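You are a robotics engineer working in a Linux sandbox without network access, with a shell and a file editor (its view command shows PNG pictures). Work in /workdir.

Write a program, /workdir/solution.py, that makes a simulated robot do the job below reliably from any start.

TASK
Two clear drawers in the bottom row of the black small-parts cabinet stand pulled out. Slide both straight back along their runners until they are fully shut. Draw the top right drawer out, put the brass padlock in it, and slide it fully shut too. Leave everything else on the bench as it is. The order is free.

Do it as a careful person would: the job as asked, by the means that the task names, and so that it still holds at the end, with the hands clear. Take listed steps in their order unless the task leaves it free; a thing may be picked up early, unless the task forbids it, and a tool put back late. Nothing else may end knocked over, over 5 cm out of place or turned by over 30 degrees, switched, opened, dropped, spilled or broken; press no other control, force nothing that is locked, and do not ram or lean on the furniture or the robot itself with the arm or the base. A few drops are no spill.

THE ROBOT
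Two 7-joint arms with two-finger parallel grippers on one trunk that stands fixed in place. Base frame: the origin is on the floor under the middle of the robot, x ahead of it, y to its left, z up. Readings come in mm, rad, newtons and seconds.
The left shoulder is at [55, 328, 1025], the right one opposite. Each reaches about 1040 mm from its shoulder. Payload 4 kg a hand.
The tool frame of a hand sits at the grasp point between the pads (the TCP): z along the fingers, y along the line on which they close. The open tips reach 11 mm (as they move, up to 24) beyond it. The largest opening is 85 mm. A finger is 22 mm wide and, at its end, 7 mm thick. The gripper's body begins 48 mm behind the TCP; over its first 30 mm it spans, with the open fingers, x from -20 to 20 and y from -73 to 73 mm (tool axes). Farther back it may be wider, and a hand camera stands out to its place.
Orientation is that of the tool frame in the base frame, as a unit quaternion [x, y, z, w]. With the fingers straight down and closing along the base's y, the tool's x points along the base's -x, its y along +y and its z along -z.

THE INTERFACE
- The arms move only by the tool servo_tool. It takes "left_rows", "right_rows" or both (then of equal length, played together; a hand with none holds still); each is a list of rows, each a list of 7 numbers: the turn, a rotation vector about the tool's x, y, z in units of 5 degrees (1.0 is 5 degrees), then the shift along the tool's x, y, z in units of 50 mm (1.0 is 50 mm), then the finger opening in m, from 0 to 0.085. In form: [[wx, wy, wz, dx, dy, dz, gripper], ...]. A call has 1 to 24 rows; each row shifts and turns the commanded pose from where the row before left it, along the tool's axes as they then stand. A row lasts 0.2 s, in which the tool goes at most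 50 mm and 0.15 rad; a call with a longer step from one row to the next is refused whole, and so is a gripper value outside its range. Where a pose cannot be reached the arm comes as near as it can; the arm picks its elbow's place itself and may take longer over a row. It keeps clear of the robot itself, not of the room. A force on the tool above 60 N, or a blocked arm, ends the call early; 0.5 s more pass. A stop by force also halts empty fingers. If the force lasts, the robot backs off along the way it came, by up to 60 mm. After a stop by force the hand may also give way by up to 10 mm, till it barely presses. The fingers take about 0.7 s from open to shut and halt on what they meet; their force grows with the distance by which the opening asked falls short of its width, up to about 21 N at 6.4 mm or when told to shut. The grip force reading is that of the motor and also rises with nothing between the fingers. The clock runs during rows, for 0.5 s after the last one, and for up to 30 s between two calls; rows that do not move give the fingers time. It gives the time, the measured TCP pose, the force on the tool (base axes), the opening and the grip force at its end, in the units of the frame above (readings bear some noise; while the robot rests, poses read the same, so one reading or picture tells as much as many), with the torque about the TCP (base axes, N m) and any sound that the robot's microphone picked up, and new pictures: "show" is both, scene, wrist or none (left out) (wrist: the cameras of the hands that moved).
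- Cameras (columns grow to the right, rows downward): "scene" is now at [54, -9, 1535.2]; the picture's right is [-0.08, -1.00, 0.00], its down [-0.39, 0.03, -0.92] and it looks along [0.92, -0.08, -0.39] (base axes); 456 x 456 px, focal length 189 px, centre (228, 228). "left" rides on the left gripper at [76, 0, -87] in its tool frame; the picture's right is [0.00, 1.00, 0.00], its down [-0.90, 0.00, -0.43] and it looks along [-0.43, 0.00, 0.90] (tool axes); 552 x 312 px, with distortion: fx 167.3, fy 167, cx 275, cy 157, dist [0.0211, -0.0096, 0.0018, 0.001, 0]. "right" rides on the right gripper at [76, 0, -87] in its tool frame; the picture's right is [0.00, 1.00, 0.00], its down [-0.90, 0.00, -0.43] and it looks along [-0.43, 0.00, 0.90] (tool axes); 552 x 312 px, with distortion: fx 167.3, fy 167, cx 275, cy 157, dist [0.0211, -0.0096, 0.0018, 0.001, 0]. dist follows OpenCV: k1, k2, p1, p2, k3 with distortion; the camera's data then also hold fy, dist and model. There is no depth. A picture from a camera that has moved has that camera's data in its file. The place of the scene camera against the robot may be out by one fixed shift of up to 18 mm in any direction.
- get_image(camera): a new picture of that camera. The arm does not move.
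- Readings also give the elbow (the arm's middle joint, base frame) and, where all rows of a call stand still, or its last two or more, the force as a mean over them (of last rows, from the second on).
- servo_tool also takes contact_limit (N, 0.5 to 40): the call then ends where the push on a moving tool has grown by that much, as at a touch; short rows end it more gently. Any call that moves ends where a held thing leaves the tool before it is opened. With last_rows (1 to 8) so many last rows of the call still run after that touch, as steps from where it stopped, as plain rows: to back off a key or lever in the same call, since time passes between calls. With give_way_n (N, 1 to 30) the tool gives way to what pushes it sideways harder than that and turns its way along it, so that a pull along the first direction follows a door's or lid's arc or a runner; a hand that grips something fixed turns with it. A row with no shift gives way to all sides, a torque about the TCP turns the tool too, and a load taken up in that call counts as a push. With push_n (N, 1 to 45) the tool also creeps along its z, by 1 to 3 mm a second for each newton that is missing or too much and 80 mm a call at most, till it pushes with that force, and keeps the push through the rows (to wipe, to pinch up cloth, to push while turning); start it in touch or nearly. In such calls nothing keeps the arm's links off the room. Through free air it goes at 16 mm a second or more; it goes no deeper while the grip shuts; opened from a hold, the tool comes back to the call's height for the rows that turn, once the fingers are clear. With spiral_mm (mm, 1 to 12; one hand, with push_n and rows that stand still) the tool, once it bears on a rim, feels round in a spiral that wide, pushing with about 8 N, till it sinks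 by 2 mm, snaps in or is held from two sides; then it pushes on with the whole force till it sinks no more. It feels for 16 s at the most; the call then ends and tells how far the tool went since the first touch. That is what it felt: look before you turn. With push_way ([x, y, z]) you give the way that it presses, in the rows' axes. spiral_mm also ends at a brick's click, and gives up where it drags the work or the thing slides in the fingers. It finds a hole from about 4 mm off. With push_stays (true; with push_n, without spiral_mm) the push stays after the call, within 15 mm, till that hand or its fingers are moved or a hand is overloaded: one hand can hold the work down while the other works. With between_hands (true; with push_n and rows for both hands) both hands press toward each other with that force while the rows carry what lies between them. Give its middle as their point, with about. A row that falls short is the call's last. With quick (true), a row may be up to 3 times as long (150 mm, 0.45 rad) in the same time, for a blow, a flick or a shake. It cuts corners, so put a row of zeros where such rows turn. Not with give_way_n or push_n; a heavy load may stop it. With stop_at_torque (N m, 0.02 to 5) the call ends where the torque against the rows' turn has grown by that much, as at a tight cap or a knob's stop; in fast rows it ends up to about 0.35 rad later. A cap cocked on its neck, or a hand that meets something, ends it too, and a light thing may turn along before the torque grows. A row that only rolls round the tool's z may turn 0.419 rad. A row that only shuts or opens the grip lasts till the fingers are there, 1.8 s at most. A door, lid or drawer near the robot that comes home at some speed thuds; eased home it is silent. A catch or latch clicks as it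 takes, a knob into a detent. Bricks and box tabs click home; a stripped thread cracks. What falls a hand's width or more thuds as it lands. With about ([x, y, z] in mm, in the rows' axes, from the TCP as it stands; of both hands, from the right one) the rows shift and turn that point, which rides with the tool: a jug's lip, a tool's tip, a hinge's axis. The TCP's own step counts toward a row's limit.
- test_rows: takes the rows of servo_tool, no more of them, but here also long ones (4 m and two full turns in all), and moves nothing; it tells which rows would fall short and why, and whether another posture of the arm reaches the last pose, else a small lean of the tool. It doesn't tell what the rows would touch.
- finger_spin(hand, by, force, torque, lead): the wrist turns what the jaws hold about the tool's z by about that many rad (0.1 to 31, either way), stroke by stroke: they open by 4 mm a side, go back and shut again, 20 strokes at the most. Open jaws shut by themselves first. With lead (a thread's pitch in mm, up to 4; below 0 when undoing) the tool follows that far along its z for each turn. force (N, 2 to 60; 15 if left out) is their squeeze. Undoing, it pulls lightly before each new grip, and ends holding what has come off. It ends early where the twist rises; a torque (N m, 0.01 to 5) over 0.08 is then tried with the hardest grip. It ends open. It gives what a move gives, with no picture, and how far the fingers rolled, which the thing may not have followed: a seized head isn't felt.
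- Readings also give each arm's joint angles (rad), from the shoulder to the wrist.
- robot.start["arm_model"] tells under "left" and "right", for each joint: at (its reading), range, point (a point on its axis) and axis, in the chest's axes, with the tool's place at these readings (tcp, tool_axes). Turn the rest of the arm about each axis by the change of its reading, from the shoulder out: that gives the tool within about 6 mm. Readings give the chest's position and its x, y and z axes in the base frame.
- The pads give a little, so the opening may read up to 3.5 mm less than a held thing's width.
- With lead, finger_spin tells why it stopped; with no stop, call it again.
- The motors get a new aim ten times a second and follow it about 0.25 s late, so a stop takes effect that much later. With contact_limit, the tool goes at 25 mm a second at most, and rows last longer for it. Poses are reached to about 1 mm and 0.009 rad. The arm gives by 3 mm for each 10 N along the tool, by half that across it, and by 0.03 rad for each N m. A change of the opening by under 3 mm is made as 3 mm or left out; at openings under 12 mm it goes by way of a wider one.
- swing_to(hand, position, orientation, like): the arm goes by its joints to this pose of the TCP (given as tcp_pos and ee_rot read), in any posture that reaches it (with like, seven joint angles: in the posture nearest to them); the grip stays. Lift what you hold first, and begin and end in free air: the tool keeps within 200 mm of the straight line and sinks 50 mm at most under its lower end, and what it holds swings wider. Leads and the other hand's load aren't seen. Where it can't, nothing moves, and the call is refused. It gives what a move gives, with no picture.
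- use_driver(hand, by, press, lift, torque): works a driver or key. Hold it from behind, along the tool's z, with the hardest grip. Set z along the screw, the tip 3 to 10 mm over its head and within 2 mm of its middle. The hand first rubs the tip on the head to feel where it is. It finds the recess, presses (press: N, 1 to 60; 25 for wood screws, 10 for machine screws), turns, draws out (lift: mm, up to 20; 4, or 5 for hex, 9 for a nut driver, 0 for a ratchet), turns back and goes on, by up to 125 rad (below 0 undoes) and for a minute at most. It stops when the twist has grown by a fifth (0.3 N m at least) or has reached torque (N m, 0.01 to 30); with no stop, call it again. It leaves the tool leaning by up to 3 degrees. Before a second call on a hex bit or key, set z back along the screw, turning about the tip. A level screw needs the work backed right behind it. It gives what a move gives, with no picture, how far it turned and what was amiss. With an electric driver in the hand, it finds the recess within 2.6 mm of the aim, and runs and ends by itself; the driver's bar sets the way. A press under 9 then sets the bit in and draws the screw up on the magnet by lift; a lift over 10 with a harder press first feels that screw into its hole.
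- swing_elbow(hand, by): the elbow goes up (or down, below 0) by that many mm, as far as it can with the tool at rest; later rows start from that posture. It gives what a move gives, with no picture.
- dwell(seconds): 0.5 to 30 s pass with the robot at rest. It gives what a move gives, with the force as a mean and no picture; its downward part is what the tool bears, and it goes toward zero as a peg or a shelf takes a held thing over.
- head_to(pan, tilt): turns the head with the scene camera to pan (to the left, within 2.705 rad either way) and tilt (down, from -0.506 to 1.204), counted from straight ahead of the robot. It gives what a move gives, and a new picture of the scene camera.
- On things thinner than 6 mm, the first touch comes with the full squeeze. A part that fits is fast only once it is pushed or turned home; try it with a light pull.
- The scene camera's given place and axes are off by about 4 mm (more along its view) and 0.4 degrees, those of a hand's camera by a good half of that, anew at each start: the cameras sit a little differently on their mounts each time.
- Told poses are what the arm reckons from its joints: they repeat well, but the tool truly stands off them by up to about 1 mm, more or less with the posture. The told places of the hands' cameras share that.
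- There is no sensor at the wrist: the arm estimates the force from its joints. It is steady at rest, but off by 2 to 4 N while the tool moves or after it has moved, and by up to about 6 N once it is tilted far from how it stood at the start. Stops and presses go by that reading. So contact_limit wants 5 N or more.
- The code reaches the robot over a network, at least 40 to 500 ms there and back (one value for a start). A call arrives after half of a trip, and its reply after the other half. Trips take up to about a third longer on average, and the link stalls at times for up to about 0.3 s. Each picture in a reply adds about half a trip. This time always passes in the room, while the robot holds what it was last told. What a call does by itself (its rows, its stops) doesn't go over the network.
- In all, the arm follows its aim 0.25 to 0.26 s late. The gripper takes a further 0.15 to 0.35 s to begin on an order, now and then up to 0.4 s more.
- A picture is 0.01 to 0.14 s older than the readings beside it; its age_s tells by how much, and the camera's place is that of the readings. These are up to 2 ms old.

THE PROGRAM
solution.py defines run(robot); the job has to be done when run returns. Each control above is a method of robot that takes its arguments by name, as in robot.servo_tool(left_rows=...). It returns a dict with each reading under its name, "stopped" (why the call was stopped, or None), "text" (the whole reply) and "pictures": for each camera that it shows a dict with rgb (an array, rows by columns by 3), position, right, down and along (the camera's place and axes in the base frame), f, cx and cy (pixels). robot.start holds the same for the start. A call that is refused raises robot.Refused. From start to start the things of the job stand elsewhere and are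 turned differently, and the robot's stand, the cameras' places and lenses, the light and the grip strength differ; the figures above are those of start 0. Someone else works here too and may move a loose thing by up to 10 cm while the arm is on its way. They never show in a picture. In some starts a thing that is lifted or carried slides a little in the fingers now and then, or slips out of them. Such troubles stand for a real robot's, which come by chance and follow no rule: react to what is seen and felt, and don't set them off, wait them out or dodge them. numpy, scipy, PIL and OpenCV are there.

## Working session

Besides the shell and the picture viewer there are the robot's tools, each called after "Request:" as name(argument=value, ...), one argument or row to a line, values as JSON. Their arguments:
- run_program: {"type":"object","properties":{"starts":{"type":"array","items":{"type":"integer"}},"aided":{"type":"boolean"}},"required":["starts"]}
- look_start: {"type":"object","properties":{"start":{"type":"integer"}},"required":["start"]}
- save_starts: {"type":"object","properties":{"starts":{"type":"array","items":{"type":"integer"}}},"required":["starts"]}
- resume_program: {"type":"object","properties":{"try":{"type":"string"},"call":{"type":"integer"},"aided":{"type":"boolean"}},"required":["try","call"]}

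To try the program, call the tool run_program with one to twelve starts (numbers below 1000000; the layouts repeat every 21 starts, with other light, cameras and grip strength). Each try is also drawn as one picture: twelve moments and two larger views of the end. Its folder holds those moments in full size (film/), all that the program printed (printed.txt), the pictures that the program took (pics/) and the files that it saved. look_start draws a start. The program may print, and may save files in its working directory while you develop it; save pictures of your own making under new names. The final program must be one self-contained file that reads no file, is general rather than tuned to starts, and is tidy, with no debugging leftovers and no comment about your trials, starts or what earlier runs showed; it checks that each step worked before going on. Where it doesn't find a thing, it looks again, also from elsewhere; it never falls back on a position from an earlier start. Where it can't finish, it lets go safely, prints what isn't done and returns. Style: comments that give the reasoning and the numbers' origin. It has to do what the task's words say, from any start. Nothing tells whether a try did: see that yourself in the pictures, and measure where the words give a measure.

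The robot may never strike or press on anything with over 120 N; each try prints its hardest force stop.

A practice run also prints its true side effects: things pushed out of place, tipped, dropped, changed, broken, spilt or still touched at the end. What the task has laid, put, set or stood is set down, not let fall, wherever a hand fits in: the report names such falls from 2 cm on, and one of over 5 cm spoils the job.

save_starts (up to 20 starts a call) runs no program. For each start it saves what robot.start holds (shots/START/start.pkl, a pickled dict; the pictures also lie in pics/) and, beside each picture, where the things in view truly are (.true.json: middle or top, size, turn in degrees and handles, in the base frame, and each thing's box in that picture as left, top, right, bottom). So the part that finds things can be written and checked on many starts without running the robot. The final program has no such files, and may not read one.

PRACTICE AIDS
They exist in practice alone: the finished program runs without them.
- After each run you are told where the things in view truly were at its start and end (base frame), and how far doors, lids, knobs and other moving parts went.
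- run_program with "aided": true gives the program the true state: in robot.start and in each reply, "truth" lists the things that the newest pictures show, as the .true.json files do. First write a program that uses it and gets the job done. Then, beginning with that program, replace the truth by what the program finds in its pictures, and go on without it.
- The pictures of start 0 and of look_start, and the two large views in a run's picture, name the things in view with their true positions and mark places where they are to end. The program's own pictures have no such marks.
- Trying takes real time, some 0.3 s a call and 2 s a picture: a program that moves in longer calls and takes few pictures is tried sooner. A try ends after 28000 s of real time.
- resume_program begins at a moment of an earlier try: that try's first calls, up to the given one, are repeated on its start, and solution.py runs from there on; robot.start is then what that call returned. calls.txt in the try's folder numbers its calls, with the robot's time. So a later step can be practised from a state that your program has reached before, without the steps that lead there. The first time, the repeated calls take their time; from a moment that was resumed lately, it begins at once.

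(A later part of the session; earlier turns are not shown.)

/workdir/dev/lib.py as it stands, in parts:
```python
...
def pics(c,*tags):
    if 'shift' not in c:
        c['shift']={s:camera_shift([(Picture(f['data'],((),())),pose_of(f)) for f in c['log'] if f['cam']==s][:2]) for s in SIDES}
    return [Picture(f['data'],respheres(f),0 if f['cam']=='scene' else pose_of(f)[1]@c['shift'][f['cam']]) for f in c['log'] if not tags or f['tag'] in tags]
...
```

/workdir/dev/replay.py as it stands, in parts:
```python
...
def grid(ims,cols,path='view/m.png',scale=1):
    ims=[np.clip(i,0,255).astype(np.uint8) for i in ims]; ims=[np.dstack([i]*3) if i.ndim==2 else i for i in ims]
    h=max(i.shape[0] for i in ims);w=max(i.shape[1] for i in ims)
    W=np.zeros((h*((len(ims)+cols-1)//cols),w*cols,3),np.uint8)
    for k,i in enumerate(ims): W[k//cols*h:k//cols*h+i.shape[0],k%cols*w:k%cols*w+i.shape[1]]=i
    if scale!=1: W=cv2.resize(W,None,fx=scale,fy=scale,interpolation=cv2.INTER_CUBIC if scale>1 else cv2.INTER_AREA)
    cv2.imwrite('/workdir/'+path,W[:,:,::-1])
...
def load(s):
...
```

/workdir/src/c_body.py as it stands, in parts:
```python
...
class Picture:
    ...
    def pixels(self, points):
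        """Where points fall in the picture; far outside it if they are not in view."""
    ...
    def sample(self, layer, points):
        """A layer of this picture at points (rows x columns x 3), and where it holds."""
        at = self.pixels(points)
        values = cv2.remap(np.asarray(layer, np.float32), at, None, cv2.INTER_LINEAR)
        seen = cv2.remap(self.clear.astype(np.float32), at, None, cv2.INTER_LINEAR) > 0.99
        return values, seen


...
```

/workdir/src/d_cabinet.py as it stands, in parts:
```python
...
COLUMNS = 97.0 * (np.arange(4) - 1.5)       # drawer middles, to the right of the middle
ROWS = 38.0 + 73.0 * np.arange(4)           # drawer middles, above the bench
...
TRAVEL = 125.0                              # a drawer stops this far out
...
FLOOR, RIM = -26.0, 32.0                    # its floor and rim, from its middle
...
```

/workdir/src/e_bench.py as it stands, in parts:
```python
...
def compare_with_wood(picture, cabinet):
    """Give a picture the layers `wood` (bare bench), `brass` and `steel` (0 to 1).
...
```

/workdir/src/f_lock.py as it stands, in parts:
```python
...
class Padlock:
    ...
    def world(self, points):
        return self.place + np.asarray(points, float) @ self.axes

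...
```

Request:
run_program(
  starts=[48,49,50,51,52,53,55,56],
)

```text
start 48: the program ran to its end; ended at 624 s after 167 calls; force stops 0; side effects: none; picture: runs/016_start48/film.png
truly, at the start (base frame, mm): bottom left fixings cabinet drawer middle [908.0, 65.0, 909.0], slid to 100.0 (shut 0.0, open 125.0); bottom second fixings cabinet drawer middle [908.0, -32.0, 909.0], slid to 100.0 (shut 0.0, open 125.0); top right fixings cabinet drawer middle [1008.0, -226.0, 1128.0], slid to 0.0 (shut 0.0, open 125.0); padlock middle [677.0, 339.0, 887.0], turned -81.0 degrees; top right fixings cabinet drawer inside top [1010.0, -226.0, 1111.0], turned -90.0 degrees; torch middle [568.0, -220.0, 902.0], turned -85.0 degrees; pencil middle [598.0, 340.0, 884.0], turned -75.0 degrees; seventeen millimetre socket middle [598.0, 480.0, 902.0], turned 60.0 degrees; thirteen millimetre socket middle [598.0, 520.0, 902.0], turned 30.0 degrees; eight millimetre socket middle [598.0, 560.0, 902.0], turned 0.0 degrees; mug middle [718.0, 200.0, 927.0], turned -60.0 degrees; safety goggles middle [669.0, -79.0, 917.0], turned -70.0 degrees
truly, at the end (base frame, mm): bottom left fixings cabinet drawer middle [1008.0, 65.0, 909.0], slid to -0.0 (shut 0.0, open 125.0); bottom second fixings cabinet drawer middle [1008.0, -32.0, 909.0], slid to -0.0 (shut 0.0, open 125.0); top right fixings cabinet drawer middle [1008.0, -226.0, 1128.0], slid to -0.0 (shut 0.0, open 125.0); padlock middle [977.0, -225.0, 1118.0], turned 90.0 degrees; top right fixings cabinet drawer inside top [1010.0, -226.0, 1111.0], turned -90.0 degrees
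truly, parts that move: bottom left fixings cabinet drawer slides from 0 (shut) to 125 (open) mm: 100 at the start, -0 to 100 on the way, -0 at the end; bottom second fixings cabinet drawer slides from 0 (shut) to 125 (open) mm: 100 at the start, -0 to 100 on the way, -0 at the end; top right fixings cabinet drawer slides from 0 (shut) to 125 (open) mm: 0 at the start, 0 to 124.8 on the way, -0 at the end; second third fixings cabinet drawer slides from 0 (shut) to 125 (open) mm: 0 at the start, 0 to 0 on the way, 0 at the end; top third fixings cabinet drawer slides from 0 (shut) to 125 (open) mm: 0 at the start, 0 to 0 on the way, 0 at the end; second second fixings cabinet drawer slides from 0 (shut) to 125 (open) mm: 0 at the start, 0 to 0 on the way, 0 at the end; top second fixings cabinet drawer slides from 0 (shut) to 125 (open) mm: 0 at the start, 0 to 0 on the way, 0 at the end; third third fixings cabinet drawer slides from 0 (shut) to 125 (open) mm: 0 at the start, 0 to 0 on the way, 0 at the end
Not done - putting the padlock in the top right drawer: the padlock is not to be seen

start 49: the program ran to its end; ended at 759 s after 249 calls; force stops 0; side effects: none; picture: runs/016_start49/film.png
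truly, at the start (base frame, mm): bottom left fixings cabinet drawer middle [908.0, 165.0, 909.0], slid to 100.0 (shut 0.0, open 125.0); bottom second fixings cabinet drawer middle [908.0, 68.0, 909.0], slid to 100.0 (shut 0.0, open 125.0); top right fixings cabinet drawer middle [1008.0, -126.0, 1128.0], slid to 0.0 (shut 0.0, open 125.0); padlock middle [599.0, 463.0, 887.0], turned -147.0 degrees; pencil middle [499.0, 400.0, 884.0], turned -75.0 degrees; mug middle [619.0, 260.0, 927.0], turned -60.0 degrees; torch middle [568.0, -120.0, 902.0], turned -85.0 degrees; seventeen millimetre socket middle [598.0, 580.0, 902.0], turned 60.0 degrees; tape measure middle [729.0, 380.0, 913.0], turned -40.0 degrees; thirteen millimetre socket middle [598.0, 620.0, 902.0], turned 30.0 degrees
truly, at the end (base frame, mm): bottom left fixings cabinet drawer middle [1008.0, 165.0, 909.0], slid to -0.0 (shut 0.0, open 125.0); bottom second fixings cabinet drawer middle [1008.0, 68.0, 909.0], slid to -0.0 (shut 0.0, open 125.0); top right fixings cabinet drawer middle [1008.0, -126.0, 1128.0], slid to -0.0 (shut 0.0, open 125.0); padlock middle [975.0, -125.0, 1118.0], turned 83.0 degrees; top right fixings cabinet drawer inside top [1010.0, -126.0, 1111.0], turned -90.0 degrees
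truly, parts that move: bottom left fixings cabinet drawer slides from 0 (shut) to 125 (open) mm: 100 at the start, -0 to 100 on the way, -0 at the end; bottom second fixings cabinet drawer slides from 0 (shut) to 125 (open) mm: 100 at the start, -0 to 100 on the way, -0 at the end; top right fixings cabinet drawer slides from 0 (shut) to 125 (open) mm: 0 at the start, 0 to 124.8 on the way, -0 at the end; second second fixings cabinet drawer slides from 0 (shut) to 125 (open) mm: 0 at the start, 0 to 0 on the way, 0 at the end; top second fixings cabinet drawer slides from 0 (shut) to 125 (open) mm: 0 at the start, 0 to 0 on the way, 0 at the end; second third fixings cabinet drawer slides from 0 (shut) to 125 (open) mm: 0 at the start, 0 to 0 on the way, 0 at the end; top third fixings cabinet drawer slides from 0 (shut) to 125 (open) mm: 0 at the start, 0 to 0 on the way, 0 at the end; third second fixings cabinet drawer slides from 0 (shut) to 125 (open) mm: 0 at the start, 0 to 0 on the way, 0 at the end
Not done - putting the padlock in the top right drawer: the padlock is not to be seen

start 50: the program ran to its end; ended at 645 s after 195 calls; force stops 0; side effects: none; picture: runs/016_start50/film.png
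truly, at the start (base frame, mm): bottom left fixings cabinet drawer middle [900.0, -30.0, 909.0], slid to 100.0 (shut 0.0, open 125.0); bottom second fixings cabinet drawer middle [832.0, -99.0, 909.0], slid to 100.0 (shut 0.0, open 125.0); top right fixings cabinet drawer middle [765.0, -306.0, 1128.0], slid to 0.0 (shut 0.0, open 125.0); padlock middle [868.0, 296.0, 887.0], turned 25.0 degrees; top right fixings cabinet drawer inside top [767.0, -308.0, 1111.0], turned -135.0 degrees; second right fixings cabinet drawer middle [765.0, -306.0, 1055.0], slid to 0.0 (shut 0.0, open 125.0); third right fixings cabinet drawer middle [765.0, -306.0, 982.0], slid to 0.0 (shut 0.0, open 125.0); bottom right fixings cabinet drawer middle [765.0, -306.0, 909.0], slid to 0.0 (shut 0.0, open 125.0); top third fixings cabinet drawer middle [834.0, -238.0, 1128.0], slid to 0.0 (shut 0.0, open 125.0); second third fixings cabinet drawer middle [834.0, -238.0, 1055.0], slid to 0.0 (shut 0.0, open 125.0); third third fixings cabinet drawer middle [834.0, -238.0, 982.0], slid to 0.0 (shut 0.0, open 125.0); folding rule middle [872.0, -207.0, 1197.0], turned -137.0 degrees; torch middle [458.0, 8.0, 902.0], turned -130.0 degrees; bottom third fixings cabinet drawer middle [834.0, -238.0, 909.0], slid to 0.0 (shut 0.0, open 125.0); safety goggles middle [629.0, 36.0, 917.0], turned -115.0 degrees; top second fixings cabinet drawer middle [903.0, -169.0, 1128.0], slid to 0.0 (shut 0.0, open 125.0)
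truly, at the end (base frame, mm): bottom left fixings cabinet drawer middle [971.0, -101.0, 909.0], slid to -0.0 (shut 0.0, open 125.0); bottom second fixings cabinet drawer middle [903.0, -169.0, 909.0], slid to -0.0 (shut 0.0, open 125.0); top right fixings cabinet drawer middle [765.0, -306.0, 1128.0], slid to -0.0 (shut 0.0, open 125.0); padlock middle [746.0, -289.0, 1118.0], turned 46.0 degrees; top right fixings cabinet drawer inside top [767.0, -308.0, 1111.0], turned -135.0 degrees
truly, parts that move: bottom left fixings cabinet drawer slides from 0 (shut) to 125 (open) mm: 100 at the start, -0 to 100 on the way, -0 at the end; bottom second fixings cabinet drawer slides from 0 (shut) to 125 (open) mm: 100 at the start, -0 to 100 on the way, -0 at the end; top right fixings cabinet drawer slides from 0 (shut) to 125 (open) mm: 0 at the start, 0 to 124.8 on the way, -0 at the end; second right fixings cabinet drawer slides from 0 (shut) to 125 (open) mm: 0 at the start, 0 to 0 on the way, 0 at the end; third right fixings cabinet drawer slides from 0 (shut) to 125 (open) mm: 0 at the start, 0 to 0 on the way, 0 at the end; bottom right fixings cabinet drawer slides from 0 (shut) to 125 (open) mm: 0 at the start, 0 to 0 on the way, 0 at the end; top third fixings cabinet drawer slides from 0 (shut) to 125 (open) mm: 0 at the start, 0 to 0 on the way, 0 at the end; second third fixings cabinet drawer slides from 0 (shut) to 125 (open) mm: 0 at the start, 0 to 0 on the way, 0 at the end
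Not done - putting the padlock in the top right drawer: the padlock is not to be seen

start 51: the program ran to its end; ended at 305 s after 105 calls; force stops 0; side effects: none; picture: runs/016_start51/film.png
truly, at the start (base frame, mm): bottom left fixings cabinet drawer middle [830.0, -101.0, 909.0], slid to 100.0 (shut 0.0, open 125.0); bottom second fixings cabinet drawer middle [761.0, -169.0, 909.0], slid to 100.0 (shut 0.0, open 125.0); top right fixings cabinet drawer middle [695.0, -377.0, 1128.0], slid to 0.0 (shut 0.0, open 125.0); padlock middle [947.0, 306.0, 887.0], turned 115.0 degrees; top right fixings cabinet drawer inside top [696.0, -378.0, 1111.0], turned -135.0 degrees; second right fixings cabinet drawer middle [695.0, -377.0, 1055.0], slid to 0.0 (shut 0.0, open 125.0); torch middle [388.0, -62.0, 902.0], turned -130.0 degrees; third right fixings cabinet drawer middle [695.0, -377.0, 982.0], slid to 0.0 (shut 0.0, open 125.0); top third fixings cabinet drawer middle [763.0, -309.0, 1128.0], slid to 0.0 (shut 0.0, open 125.0); bottom right fixings cabinet drawer middle [695.0, -377.0, 909.0], slid to 0.0 (shut 0.0, open 125.0); second third fixings cabinet drawer middle [763.0, -309.0, 1055.0], slid to 0.0 (shut 0.0, open 125.0); safety goggles middle [559.0, -34.0, 917.0], turned -115.0 degrees; third third fixings cabinet drawer middle [763.0, -309.0, 982.0], slid to 0.0 (shut 0.0, open 125.0); folding rule middle [801.0, -278.0, 1197.0], turned -137.0 degrees; bottom third fixings cabinet drawer middle [763.0, -309.0, 909.0], slid to 0.0 (shut 0.0, open 125.0)
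truly, at the end (base frame, mm): bottom left fixings cabinet drawer middle [900.0, -171.0, 909.0], slid to -0.0 (shut 0.0, open 125.0); bottom second fixings cabinet drawer middle [832.0, -240.0, 909.0], slid to -0.0 (shut 0.0, open 125.0); top right fixings cabinet drawer middle [695.0, -377.0, 1128.0], slid to -0.0 (shut 0.0, open 125.0); padlock middle [673.0, -357.0, 1118.0], turned 45.0 degrees; top right fixings cabinet drawer inside top [696.0, -378.0, 1111.0], turned -135.0 degrees; folding rule middle [801.0, -278.0, 1197.0], turned -137.0 degrees; top third fixings cabinet drawer middle [763.0, -309.0, 1128.0], slid to 0.0 (shut 0.0, open 125.0); second right fixings cabinet drawer middle [695.0, -377.0, 1055.0], slid to 0.0 (shut 0.0, open 125.0)
truly, parts that move: bottom left fixings cabinet drawer slides from 0 (shut) to 125 (open) mm: 100 at the start, -0 to 100 on the way, -0 at the end; bottom second fixings cabinet drawer slides from 0 (shut) to 125 (open) mm: 100 at the start, -0 to 100 on the way, -0 at the end; top right fixings cabinet drawer slides from 0 (shut) to 125 (open) mm: 0 at the start, 0 to 124.8 on the way, -0 at the end; second right fixings cabinet drawer slides from 0 (shut) to 125 (open) mm: 0 at the start, 0 to 0 on the way, 0 at the end; third right fixings cabinet drawer slides from 0 (shut) to 125 (open) mm: 0 at the start, 0 to 0 on the way, 0 at the end; top third fixings cabinet drawer slides from 0 (shut) to 125 (open) mm: 0 at the start, 0 to 0 on the way, 0 at the end; bottom right fixings cabinet drawer slides from 0 (shut) to 125 (open) mm: 0 at the start, 0 to 0 on the way, 0 at the end; second third fixings cabinet drawer slides from 0 (shut) to 125 (open) mm: 0 at the start, 0 to 0 on the way, 0 at the end

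start 52: the program ran to its end; ended at 226 s after 69 calls; force stops 0; side effects: goggles was pushed out of place; picture: runs/016_start52/film.png
truly, at the start (base frame, mm): bottom left fixings cabinet drawer middle [971.0, -101.0, 909.0], slid to 100.0 (shut 0.0, open 125.0); bottom second fixings cabinet drawer middle [903.0, -169.0, 909.0], slid to 100.0 (shut 0.0, open 125.0); top right fixings cabinet drawer middle [836.0, -377.0, 1128.0], slid to 0.0 (shut 0.0, open 125.0); padlock middle [944.0, 279.0, 887.0], turned 178.0 degrees; top right fixings cabinet drawer inside top [837.0, -378.0, 1111.0], turned -135.0 degrees; torch middle [529.0, -62.0, 902.0], turned -130.0 degrees
truly, at the end (base frame, mm): bottom left fixings cabinet drawer middle [1042.0, -171.0, 909.0], slid to -0.0 (shut 0.0, open 125.0); bottom second fixings cabinet drawer middle [973.0, -240.0, 909.0], slid to -0.0 (shut 0.0, open 125.0); top right fixings cabinet drawer middle [748.0, -289.0, 1128.0], slid to 124.6 (shut 0.0, open 125.0); padlock middle [645.0, -203.0, 887.0], turned -148.0 degrees; top right fixings cabinet drawer inside top [749.0, -290.0, 1111.0], turned -135.0 degrees; safety goggles middle [741.0, -146.0, 917.0], turned -76.0 degrees; torch middle [529.0, -62.0, 902.0], turned -130.0 degrees; second right fixings cabinet drawer middle [836.0, -377.0, 1055.0], slid to 0.0 (shut 0.0, open 125.0); third right fixings cabinet drawer middle [836.0, -377.0, 982.0], slid to 0.0 (shut 0.0, open 125.0); bottom right fixings cabinet drawer middle [836.0, -377.0, 909.0], slid to 0.0 (shut 0.0, open 125.0); second third fixings cabinet drawer middle [905.0, -309.0, 1055.0], slid to 0.0 (shut 0.0, open 125.0); third third fixings cabinet drawer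 middle [905.0, -309.0, 982.0], slid to 0.0 (shut 0.0, open 125.0); top third fixings cabinet drawer middle [905.0, -309.0, 1128.0], slid to 0.0 (shut 0.0, open 125.0); bottom third fixings cabinet drawer middle [905.0, -309.0, 909.0], slid to 0.0 (shut 0.0, open 125.0); second second fixings cabinet drawer middle [973.0, -240.0, 1055.0], slid to 0.0 (shut 0.0, open 125.0); third second fixings cabinet drawer middle [973.0, -240.0, 982.0], slid to 0.0 (shut 0.0, open 125.0)
truly, parts that move: bottom left fixings cabinet drawer slides from 0 (shut) to 125 (open) mm: 100 at the start, -0 to 100 on the way, -0 at the end; bottom second fixings cabinet drawer slides from 0 (shut) to 125 (open) mm: 100 at the start, -0 to 100 on the way, -0 at the end; top right fixings cabinet drawer slides from 0 (shut) to 125 (open) mm: 0 at the start, 0 to 124.7 on the way, 124.6 at the end; second third fixings cabinet drawer slides from 0 (shut) to 125 (open) mm: 0 at the start, 0 to 0 on the way, 0 at the end; top third fixings cabinet drawer slides from 0 (shut) to 125 (open) mm: 0 at the start, 0 to 0 on the way, 0 at the end; second right fixings cabinet drawer slides from 0 (shut) to 125 (open) mm: 0 at the start, 0 to 0 on the way, 0 at the end; third third fixings cabinet drawer slides from 0 (shut) to 125 (open) mm: 0 at the start, 0 to 0 on the way, 0 at the end; third right fixings cabinet drawer slides from 0 (shut) to 125 (open) mm: 0 at the start, 0 to 0 on the way, 0 at the end
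Not done - putting the padlock in the top right drawer: the left arm finds no way back
Not done - shutting the top right drawer: the left arm finds no way back
Not done - clearing the hands: the left arm finds no way back

start 53: the program ran to its end; ended at 522 s after 144 calls; force stops 0; side effects: none; picture: runs/016_start53/film.png
truly, at the start (base frame, mm): bottom left fixings cabinet drawer middle [900.0, -30.0, 909.0], slid to 100.0 (shut 0.0, open 125.0); bottom second fixings cabinet drawer middle [832.0, -99.0, 909.0], slid to 100.0 (shut 0.0, open 125.0); top right fixings cabinet drawer middle [765.0, -306.0, 1128.0], slid to 0.0 (shut 0.0, open 125.0); padlock middle [897.0, 373.0, 887.0], turned -107.0 degrees; top right fixings cabinet drawer inside top [767.0, -308.0, 1111.0], turned -135.0 degrees; second right fixings cabinet drawer middle [765.0, -306.0, 1055.0], slid to 0.0 (shut 0.0, open 125.0); torch middle [458.0, 8.0, 902.0], turned -130.0 degrees; third right fixings cabinet drawer middle [765.0, -306.0, 982.0], slid to 0.0 (shut 0.0, open 125.0); safety goggles middle [629.0, 36.0, 917.0], turned -115.0 degrees
truly, at the end (base frame, mm): bottom left fixings cabinet drawer middle [971.0, -101.0, 909.0], slid to -0.0 (shut 0.0, open 125.0); bottom second fixings cabinet drawer middle [903.0, -169.0, 909.0], slid to -0.0 (shut 0.0, open 125.0); top right fixings cabinet drawer middle [765.0, -306.0, 1128.0], slid to -0.0 (shut 0.0, open 125.0); padlock middle [762.0, -301.0, 1118.0], turned -135.0 degrees
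truly, parts that move: bottom left fixings cabinet drawer slides from 0 (shut) to 125 (open) mm: 100 at the start, -0 to 100 on the way, -0 at the end; bottom second fixings cabinet drawer slides from 0 (shut) to 125 (open) mm: 100 at the start, -0 to 100 on the way, -0 at the end; top right fixings cabinet drawer slides from 0 (shut) to 125 (open) mm: 0 at the start, 0 to 124.8 on the way, -0 at the end; second right fixings cabinet drawer slides from 0 (shut) to 125 (open) mm: 0 at the start, 0 to 0 on the way, 0 at the end; third right fixings cabinet drawer slides from 0 (shut) to 125 (open) mm: 0 at the start, 0 to 0 on the way, 0 at the end; second third fixings cabinet drawer slides from 0 (shut) to 125 (open) mm: 0 at the start, 0 to 0 on the way, 0 at the end; top third fixings cabinet drawer slides from 0 (shut) to 125 (open) mm: 0 at the start, 0 to 0 on the way, 0 at the end; third third fixings cabinet drawer slides from 0 (shut) to 125 (open) mm: 0 at the start, 0 to 0 on the way, 0 at the end
Not done - putting the padlock in the top right drawer: the padlock is not to be seen

start 55: the program ran to its end; ended at 602 s after 153 calls; force stops 0; side effects: none; picture: runs/016_start55/film.png
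truly, at the start (base frame, mm): bottom left fixings cabinet drawer middle [658.0, 516.0, 909.0], slid to 100.0 (shut 0.0, open 125.0); bottom second fixings cabinet drawer middle [658.0, 419.0, 909.0], slid to 100.0 (shut 0.0, open 125.0); top right fixings cabinet drawer middle [758.0, 225.0, 1128.0], slid to 0.0 (shut 0.0, open 125.0); padlock middle [591.0, 833.0, 887.0], turned -179.0 degrees; top right fixings cabinet drawer inside top [760.0, 225.0, 1111.0], turned -90.0 degrees; pencil middle [292.0, 750.0, 884.0], turned -75.0 degrees; mug middle [412.0, 610.0, 927.0], turned -60.0 degrees; seventeen millimetre socket middle [348.0, 930.0, 902.0], turned 60.0 degrees; tape measure middle [522.0, 730.0, 913.0], turned -40.0 degrees; safety goggles middle [419.0, 371.0, 917.0], turned -70.0 degrees; thirteen millimetre socket middle [348.0, 970.0, 902.0], turned 30.0 degrees
truly, at the end (base frame, mm): bottom left fixings cabinet drawer middle [758.0, 516.0, 909.0], slid to -0.0 (shut 0.0, open 125.0); bottom second fixings cabinet drawer middle [758.0, 419.0, 909.0], slid to -0.0 (shut 0.0, open 125.0); top right fixings cabinet drawer middle [758.0, 225.0, 1128.0], slid to -0.0 (shut 0.0, open 125.0); padlock middle [732.0, 230.0, 1118.0], turned 84.0 degrees; top right fixings cabinet drawer inside top [760.0, 225.0, 1111.0], turned -90.0 degrees; folding rule middle [763.0, 370.0, 1197.0], turned -92.0 degrees; top third fixings cabinet drawer middle [758.0, 322.0, 1128.0], slid to 0.0 (shut 0.0, open 125.0); top second fixings cabinet drawer middle [758.0, 419.0, 1128.0], slid to 0.0 (shut 0.0, open 125.0)
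truly, parts that move: bottom left fixings cabinet drawer slides from 0 (shut) to 125 (open) mm: 100 at the start, -0 to 100 on the way, -0 at the end; bottom second fixings cabinet drawer slides from 0 (shut) to 125 (open) mm: 100 at the start, -0 to 100 on the way, -0 at the end; top right fixings cabinet drawer slides from 0 (shut) to 125 (open) mm: 0 at the start, 0 to 124.8 on the way, -0 at the end; top third fixings cabinet drawer slides from 0 (shut) to 125 (open) mm: 0 at the start, 0 to 0 on the way, 0 at the end; top second fixings cabinet drawer slides from 0 (shut) to 125 (open) mm: 0 at the start, 0 to 0 on the way, 0 at the end; second third fixings cabinet drawer slides from 0 (shut) to 125 (open) mm: 0 at the start, 0 to 0 on the way, 0 at the end; second second fixings cabinet drawer slides from 0 (shut) to 125 (open) mm: 0 at the start, 0 to 0 on the way, 0 at the end; top left fixings cabinet drawer slides from 0 (shut) to 125 (open) mm: 0 at the start, 0 to 0 on the way, 0 at the end
Not done - putting the padlock in the top right drawer: the padlock is not to be seen

start 56: the program ran to its end; ended at 336 s after 106 calls; force stops 0; side effects: none; picture: runs/016_start56/film.png
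truly, at the start (base frame, mm): bottom left fixings cabinet drawer middle [900.0, -171.0, 909.0], slid to 100.0 (shut 0.0, open 125.0); bottom second fixings cabinet drawer middle [832.0, -240.0, 909.0], slid to 100.0 (shut 0.0, open 125.0); top right fixings cabinet drawer middle [765.0, -448.0, 1128.0], slid to 0.0 (shut 0.0, open 125.0); padlock middle [957.0, 192.0, 887.0], turned 92.0 degrees; top right fixings cabinet drawer inside top [767.0, -449.0, 1111.0], turned -135.0 degrees; torch middle [458.0, -133.0, 902.0], turned -130.0 degrees; safety goggles middle [629.0, -105.0, 917.0], turned -115.0 degrees; second right fixings cabinet drawer middle [765.0, -448.0, 1055.0], slid to 0.0 (shut 0.0, open 125.0); third right fixings cabinet drawer middle [765.0, -448.0, 982.0], slid to 0.0 (shut 0.0, open 125.0)
truly, at the end (base frame, mm): bottom left fixings cabinet drawer middle [971.0, -242.0, 909.0], slid to -0.0 (shut 0.0, open 125.0); bottom second fixings cabinet drawer middle [903.0, -311.0, 909.0], slid to -0.0 (shut 0.0, open 125.0); top right fixings cabinet drawer middle [765.0, -448.0, 1128.0], slid to -0.0 (shut 0.0, open 125.0); padlock middle [743.0, -427.0, 1118.0], turned 44.0 degrees
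truly, parts that move: bottom left fixings cabinet drawer slides from 0 (shut) to 125 (open) mm: 100 at the start, -0 to 100 on the way, -0 at the end; bottom second fixings cabinet drawer slides from 0 (shut) to 125 (open) mm: 100 at the start, -0 to 100 on the way, -0 at the end; top right fixings cabinet drawer slides from 0 (shut) to 125 (open) mm: 0 at the start, 0 to 124.8 on the way, -0 at the end; second right fixings cabinet drawer slides from 0 (shut) to 125 (open) mm: 0 at the start, 0 to 0 on the way, 0 at the end; third right fixings cabinet drawer slides from 0 (shut) to 125 (open) mm: 0 at the start, 0 to 0 on the way, 0 at the end; top third fixings cabinet drawer slides from 0 (shut) to 125 (open) mm: 0 at the start, 0 to 0 on the way, 0 at the end; second third fixings cabinet drawer slides from 0 (shut) to 125 (open) mm: 0 at the start, 0 to 0 on the way, 0 at the end; top second fixings cabinet drawer slides from 0 (shut) to 125 (open) mm: 0 at the start, 0 to 0 on the way, 0 at the end
```

```bash
cd /workdir && python dev/brief.py 016
```

```text
016_start48 cab(z880.1,0.3,0.87) shut[1,0] <c> shut[0,0] <c> see(-418,269,9:0.59) see(-418,269,9:0.95) pull pick l(0,p55,w40) gl0.99 rest([-125 335 ],300) !rooms(31,29,hz7) see(-126,335,-61:0.91) pick r(180.0,p95,w40) gl0.80 drawer !rooms(35,8,hz23) see(146,65,-89:0.35) see(142,64,-136:0.26) NOT-IN see() SEARCH see(69,292,-171:0.26) see(62,278,-33:0.35) see(-245,200,-72:0.24) see(64,340,84:0.29) see(62,269,-40:0.38) see(-567,-163,-93:0.31) see(-583,-140,-108:0.32) see(-552,-120,-6:0.16) see(-561,171,69:0.16) see(59,293,113:0.30) see(65,277,-35:0.36) see(67,275,-38:0.34) see(-5,322,128:0.33) see(86,376,-124:0.21) see(-554,183,41:0.15) see(-601,-159,83:0.34) see(-569,-132,-3:0.28) see(56,262,-45:0.36) see(-319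,226,-141:0.17) see(11,326,-167:0.33) see(66,284,156:0.33) see(59,277,-42:0.32) see(71,281,-140:0.31) see(48,288,133:0.27) see(65,281,-35:0.35) shut[3,3] <c>
016_start49 cab(z876.7,-0.2,0.88) shut[1,0] <c> shut[0,0] <c> see(-453,348,-58:0.71) see(-452,348,-58:0.97) pull pick l(180,p55,w40) gl0.98 rest([-125 370 ],180) !rooms(24,26,hz11) SLIP[-434.3  337.    89.9] see(-448,336,-60:0.97) pick l(180,p55,w40) gl0.98 rest([-125 370 ],180) !rooms(29,22,hz10) see(-125,370,-178:0.94) pick l(180,p55,w40) gl0.96 rest([155 160 ],180) !rooms(39,29,hz15) see(155,160,-178:0.86) pick l(180,p55,w40) gl0.92 rest([155 160 ],180) !rooms(29,39,hz0) ! route l 2 room 22 from [155.8 173.   51.3]h0p55 to [-279.1  506.2  493.3]h0p30 see(155,158,-177:0.84) pick r(180,p45,w40) gl0.83 MISS see(192,195,-178:0.87) pick r(180.0,p75,w40) gl0.92 drawer !rooms(20,22,hz12) see(148,65,166:0.33) see(142,62,-135:0.28) NOT-IN see(-62,326,-12:0.21) SEARCH see(130,382,46:0.26) see(54,255,-155:0.34) see(201,368,-100:0.34) see(102,332,25:0.35) see(216,362,-0:0.35) see(53,139,-145:0.25) see(-299,379,-156:0.34) see(-521,-139,-85:0.30) see(-615,-120,176:0.34) see(-126,-7,38:0.18) see(230,91,-61:0.14) see(-39,324,-169:0.24) see(-45,323,-173:0.24) see(-820,134,95:0.34) see(-551,-59,43:0.12) see(-550,-59,43:0.11) ! route l 2 room 31 from [-745.9  261.3  101.1]h35p36 to [-469.3  187.8  242.6]h-28p56 see(-601,-153,105:0.27) see(-580,-138,-170:0.28) see(121,318,-66:0.36) see(215,364,3:0.31) see(-38,317,-58:0.23) see(-239,344,114:0.33) see(183,230,-168:0.21) see(203,360,-176:0.29) see(-25,321,68:0.35) see(-54,316,103:0.19) shut[3,3] <c>
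016_start50 cab(z879.9,-44.9,0.88) shut[1,0] <c> shut[0,0] <c> see(-350,267,117:0.63) see(-348,268,115:0.97) pull pick l(190,p37,w40) gl0.88 rest([-125 335 ],100) !rooms(6,20,hz5) see(-123,333,110:0.97) pick l(0.0,p95,w40) gl0.95 MISS see(-132,248,112:0.85) pick l(-80,p75,w62) gl0.98 rest([-160 335 ],140) !rooms(22,7,hz0) see(-162,336,143:0.92) pick l(180.0,p95,w40) gl0.93 drawer !rooms(23,31,hz13) see(151,65,134:0.36) see(152,64,133:0.34) NOT-IN see(-45,319,-21:0.32) SEARCH see(-33,318,152:0.27) see(78,280,70:0.31) see(224,191,-48:0.22) see(-516,198,73:0.17) see(-573,-155,160:0.24) see(-578,-121,-33:0.18) see(-535,-119,-69:0.13) see(-225,248,-115:0.29) see(-203,225,44:0.23) see(-27,317,26:0.38) see(0,319,-30:0.33) see(-33,318,-138:0.29) see(-628,137,-169:0.15) see(39,222,-75:0.32) see(68,290,70:0.33) see(197,434,50:0.31) see(53,304,37:0.29) see(-38,323,-46:0.31) see(-30,318,-110:0.31) see(49,279,-97:0.36) see(68,278,-78:0.36) shut[3,3] <c>
016_start51 cab(z878.9,-45.1,0.87) shut[1,0] <c> shut[0,0] SHORT:. swing l False tip[-32.6  53.4 224.4]h-30p35 w0.0 F[ 2.4 -1.  -3.2]   t=106.5 WANTED [-136.5  156.6  231.2]h3 <c> see(-526,225,-154:0.68) see(-526,225,-156:0.94) pull pick l(170,p37,w40) gl0.90 rest([-230 300 ],200) !rooms(18,16,hz3) ! route l 1 room 14 from [-215.7  310.    49.4]h55p37 to [-193.1  361.2  172.3]h30p72 ! route l 1 room 14 from [-215.7  310.    49.4]h55p37 to [-193.1  361.2  172.3]h30p72 ! route l 1 room 14 from [-215.7  310.    49.4]h55p37 to [-193.1  361.2  172.3]h30p72 see(-233,309,-177:0.95) pick r(180.0,p45,w40) gl0.87 drawer !rooms(35,27,hz28) see(149,66,136:0.61) IN shut[3,3] <c>
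016_start52 cab(z880.1,-44.8,0.89) shut[1,0] <c> shut[0,0] <c> see(-406,320,-94:0.73) see(-405,319,-96:0.87) pull pick l(67,p45,w65) gl0.95 rest([155 195 ],300) !rooms(19,-11,hz19) ! route l 0 room -inf from [199.7 219.  165.8]h52p45 to [-46.7 689.6 489.9]h45p30 ! route l 0 room -inf from [199.7 219.  165.8]h52p45 to [-46.7 689.6 489.9]h45p30 ! route l 0 room -inf from [199.7 219.  165.8]h52p45 to [-46.7 689.6 489.9]h45p30 shut[3,3] ! route l 0 room -inf from [199.7 219.  165.8]h52p45 to [145.5 188.  324.2]h0p25 ! route l 0 room -inf from [199.7 219.  165.8]h52p45 to [145.5 188.  324.2]h0p25 ! route l 0 room -inf from [199.7 219.  165.8]h52p45 to [145.5 188.  324.2]h0p25 ! route l 0 room -inf from [199.7 219.  165.8]h52p45 to [-46.7 689.6 489.9]h45p30 ! route l 0 room -inf from [199.7 219.  165.8]h52p45 to [-46.7 689.6 489.9]h45p30 ! route l 0 room -inf from [199.7 219.  165.8]h52p45 to [-46.7 689.6 489.9]h45p30 ! route l 0 room -inf from [199.7 219.  165.8]h52p45 to [-46.7 689.6 489.9]h45p30 ! route l 0 room -inf from [199.7 219.  165.8]h52p45 to [-46.7 689.6 489.9]h45p30 ! route l 0 room -inf from [199.7 219.  165.8]h52p45 to [-46.7 689.6 489.9]h45p30
016_start53 cab(z878.7,-44.6,0.88) shut[1,0] <c> shut[0,0] <c> see(-421,321,-18:0.74) see(-420,322,-16:0.96) pull pick l(0.0,p65,w40) gl0.98 drawer !rooms(44,33,hz19) see(150,73,135:0.26) see(150,72,135:0.25) NOT-IN see(-48,317,89:0.27) SEARCH see(-31,318,152:0.28) see(229,362,-38:0.34) see(228,179,-51:0.29) see(45,280,168:0.34) see(-630,184,-150:0.12) see(-571,-160,-23:0.24) see(-712,-162,102:0.19) see(-515,235,73:0.16) see(-39,324,134:0.28) see(-31,317,-110:0.30) see(-197,249,134:0.27) see(7,326,-116:0.27) see(225,361,-117:0.34) see(-519,241,53:0.11) see(-5,274,147:0.25) see(-31,322,-52:0.31) see(197,432,50:0.28) see(56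,310,65:0.26) see(-310,269,-116:0.26) see(-199,250,34:0.25) see(86,383,1:0.24) see(-244,306,172:0.35) see(-197,256,41:0.21) see(206,360,44:0.35) shut[3,3] <c>
016_start55 cab(z876.7,0.4,0.85) shut[1,0] <c> shut[0,0] ! route l 1 room 24 from [-40.3  72.9 118.4]h-15p42 to [-131.5  154.   161.2]h0p42 <c> see(-473,91,-89:0.74) see(-474,90,-88:0.92) pull pick l(180.0,p55,w40) gl0.94 drawer !rooms(27,32,hz14) see(168,97,81:0.29) see(170,78,25:0.26) NOT-IN see(50,-12,19:0.11) SEARCH see(-30,320,-163:0.28) see(233,362,-108:0.23) see(233,160,-89:0.26) see(-356,276,-12:0.19) see(-528,-161,-2:0.26) see(-564,-116,168:0.38) see(-546,-105,-148:0.37) see(-583,-144,148:0.32) see(-649,-153,-38:0.20) see(-657,-147,147:0.20) see(-315,-150,-63:0.37) see(-393,-153,-65:0.16) see(-520,224,111:0.14) see(222,370,89:0.26) see(-307,293,-9:0.27) see(-59,322,175:0.30) see(-24,316,64:0.35) see(229,243,-88:0.26) see(68,283,163:0.33) see(-193,219,-179:0.36) see(224,79,125:0.29) see(224,79,126:0.26) see(-316,-155,67:0.35) see(-391,-167,-163:0.28) see(149,368,24:0.24) see(-244,292,-131:0.30) see(227,250,-3:0.27) see(-55,318,177:0.34) see(-23,318,69:0.34) shut[3,3] <c>
016_start56 cab(z880.3,-44.7,0.88) shut[1,0] <c> shut[0,0] <c> see(-453,232,-178:0.76) see(-454,233,-178:0.89) pull pick l(170,p45,w40) gl0.96 rest([-230 265 ],160) !rooms(-1,2,hz4) see(-230,263,153:0.90) pick r(180.0,p30,w40) gl0.87 drawer !rooms(25,26,hz22) see(150,72,135:0.42) see(150,72,132:0.45) IN shut[3,3] <c>
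```

```bash
cd /workdir && grep -h "swing l False" runs/016_start51/trace.txt | cut -c1-400; cat > dev/r2.py <<'EOF'
exec(open('dev/replay.py').read())
ims=[]
for s in sys.argv[1:]:
    j=load(s); K=j.bench.cabinet
    right, out = np.meshgrid(np.arange(-80, 81, 1), np.arange(-40, TRAVEL + 41, 1))
    floor = K.world(COLUMNS[3] + right, out, ROWS[3] + FLOOR+10)
    c=K.world(COLUMNS[3],62,231)
    for p in j.pics():
        if abs(np.linalg.norm(p.place-c)-250)<8 or abs(np.linalg.norm(p.place-c)-310)<8:
            if np.linalg.norm(p.pixels(c[None,None])[0,0]-(275,122))>12: continue
            compare_with_wood(p,K)
            a=p.sample(p.rgb,floor)[0]; b=np.dstack([p.sample(l,floor)[0]*255 for l in (p.brass,p.yellow,p.steel)])
            ims.append(np.vstack([a,b])); break
grid(ims,len(ims))
EOF
python dev/r2.py 48 49 50 51 53 55 56 013_start12 014_start46
```

```text
 . swing l False tip[-32.6  53.4 224.4]h-30p35 w0.0 F[ 2.4 -1.  -3.2]   t=106.5 WANTED [-136.5  156.6  231.2]h30p35REFUSED
```

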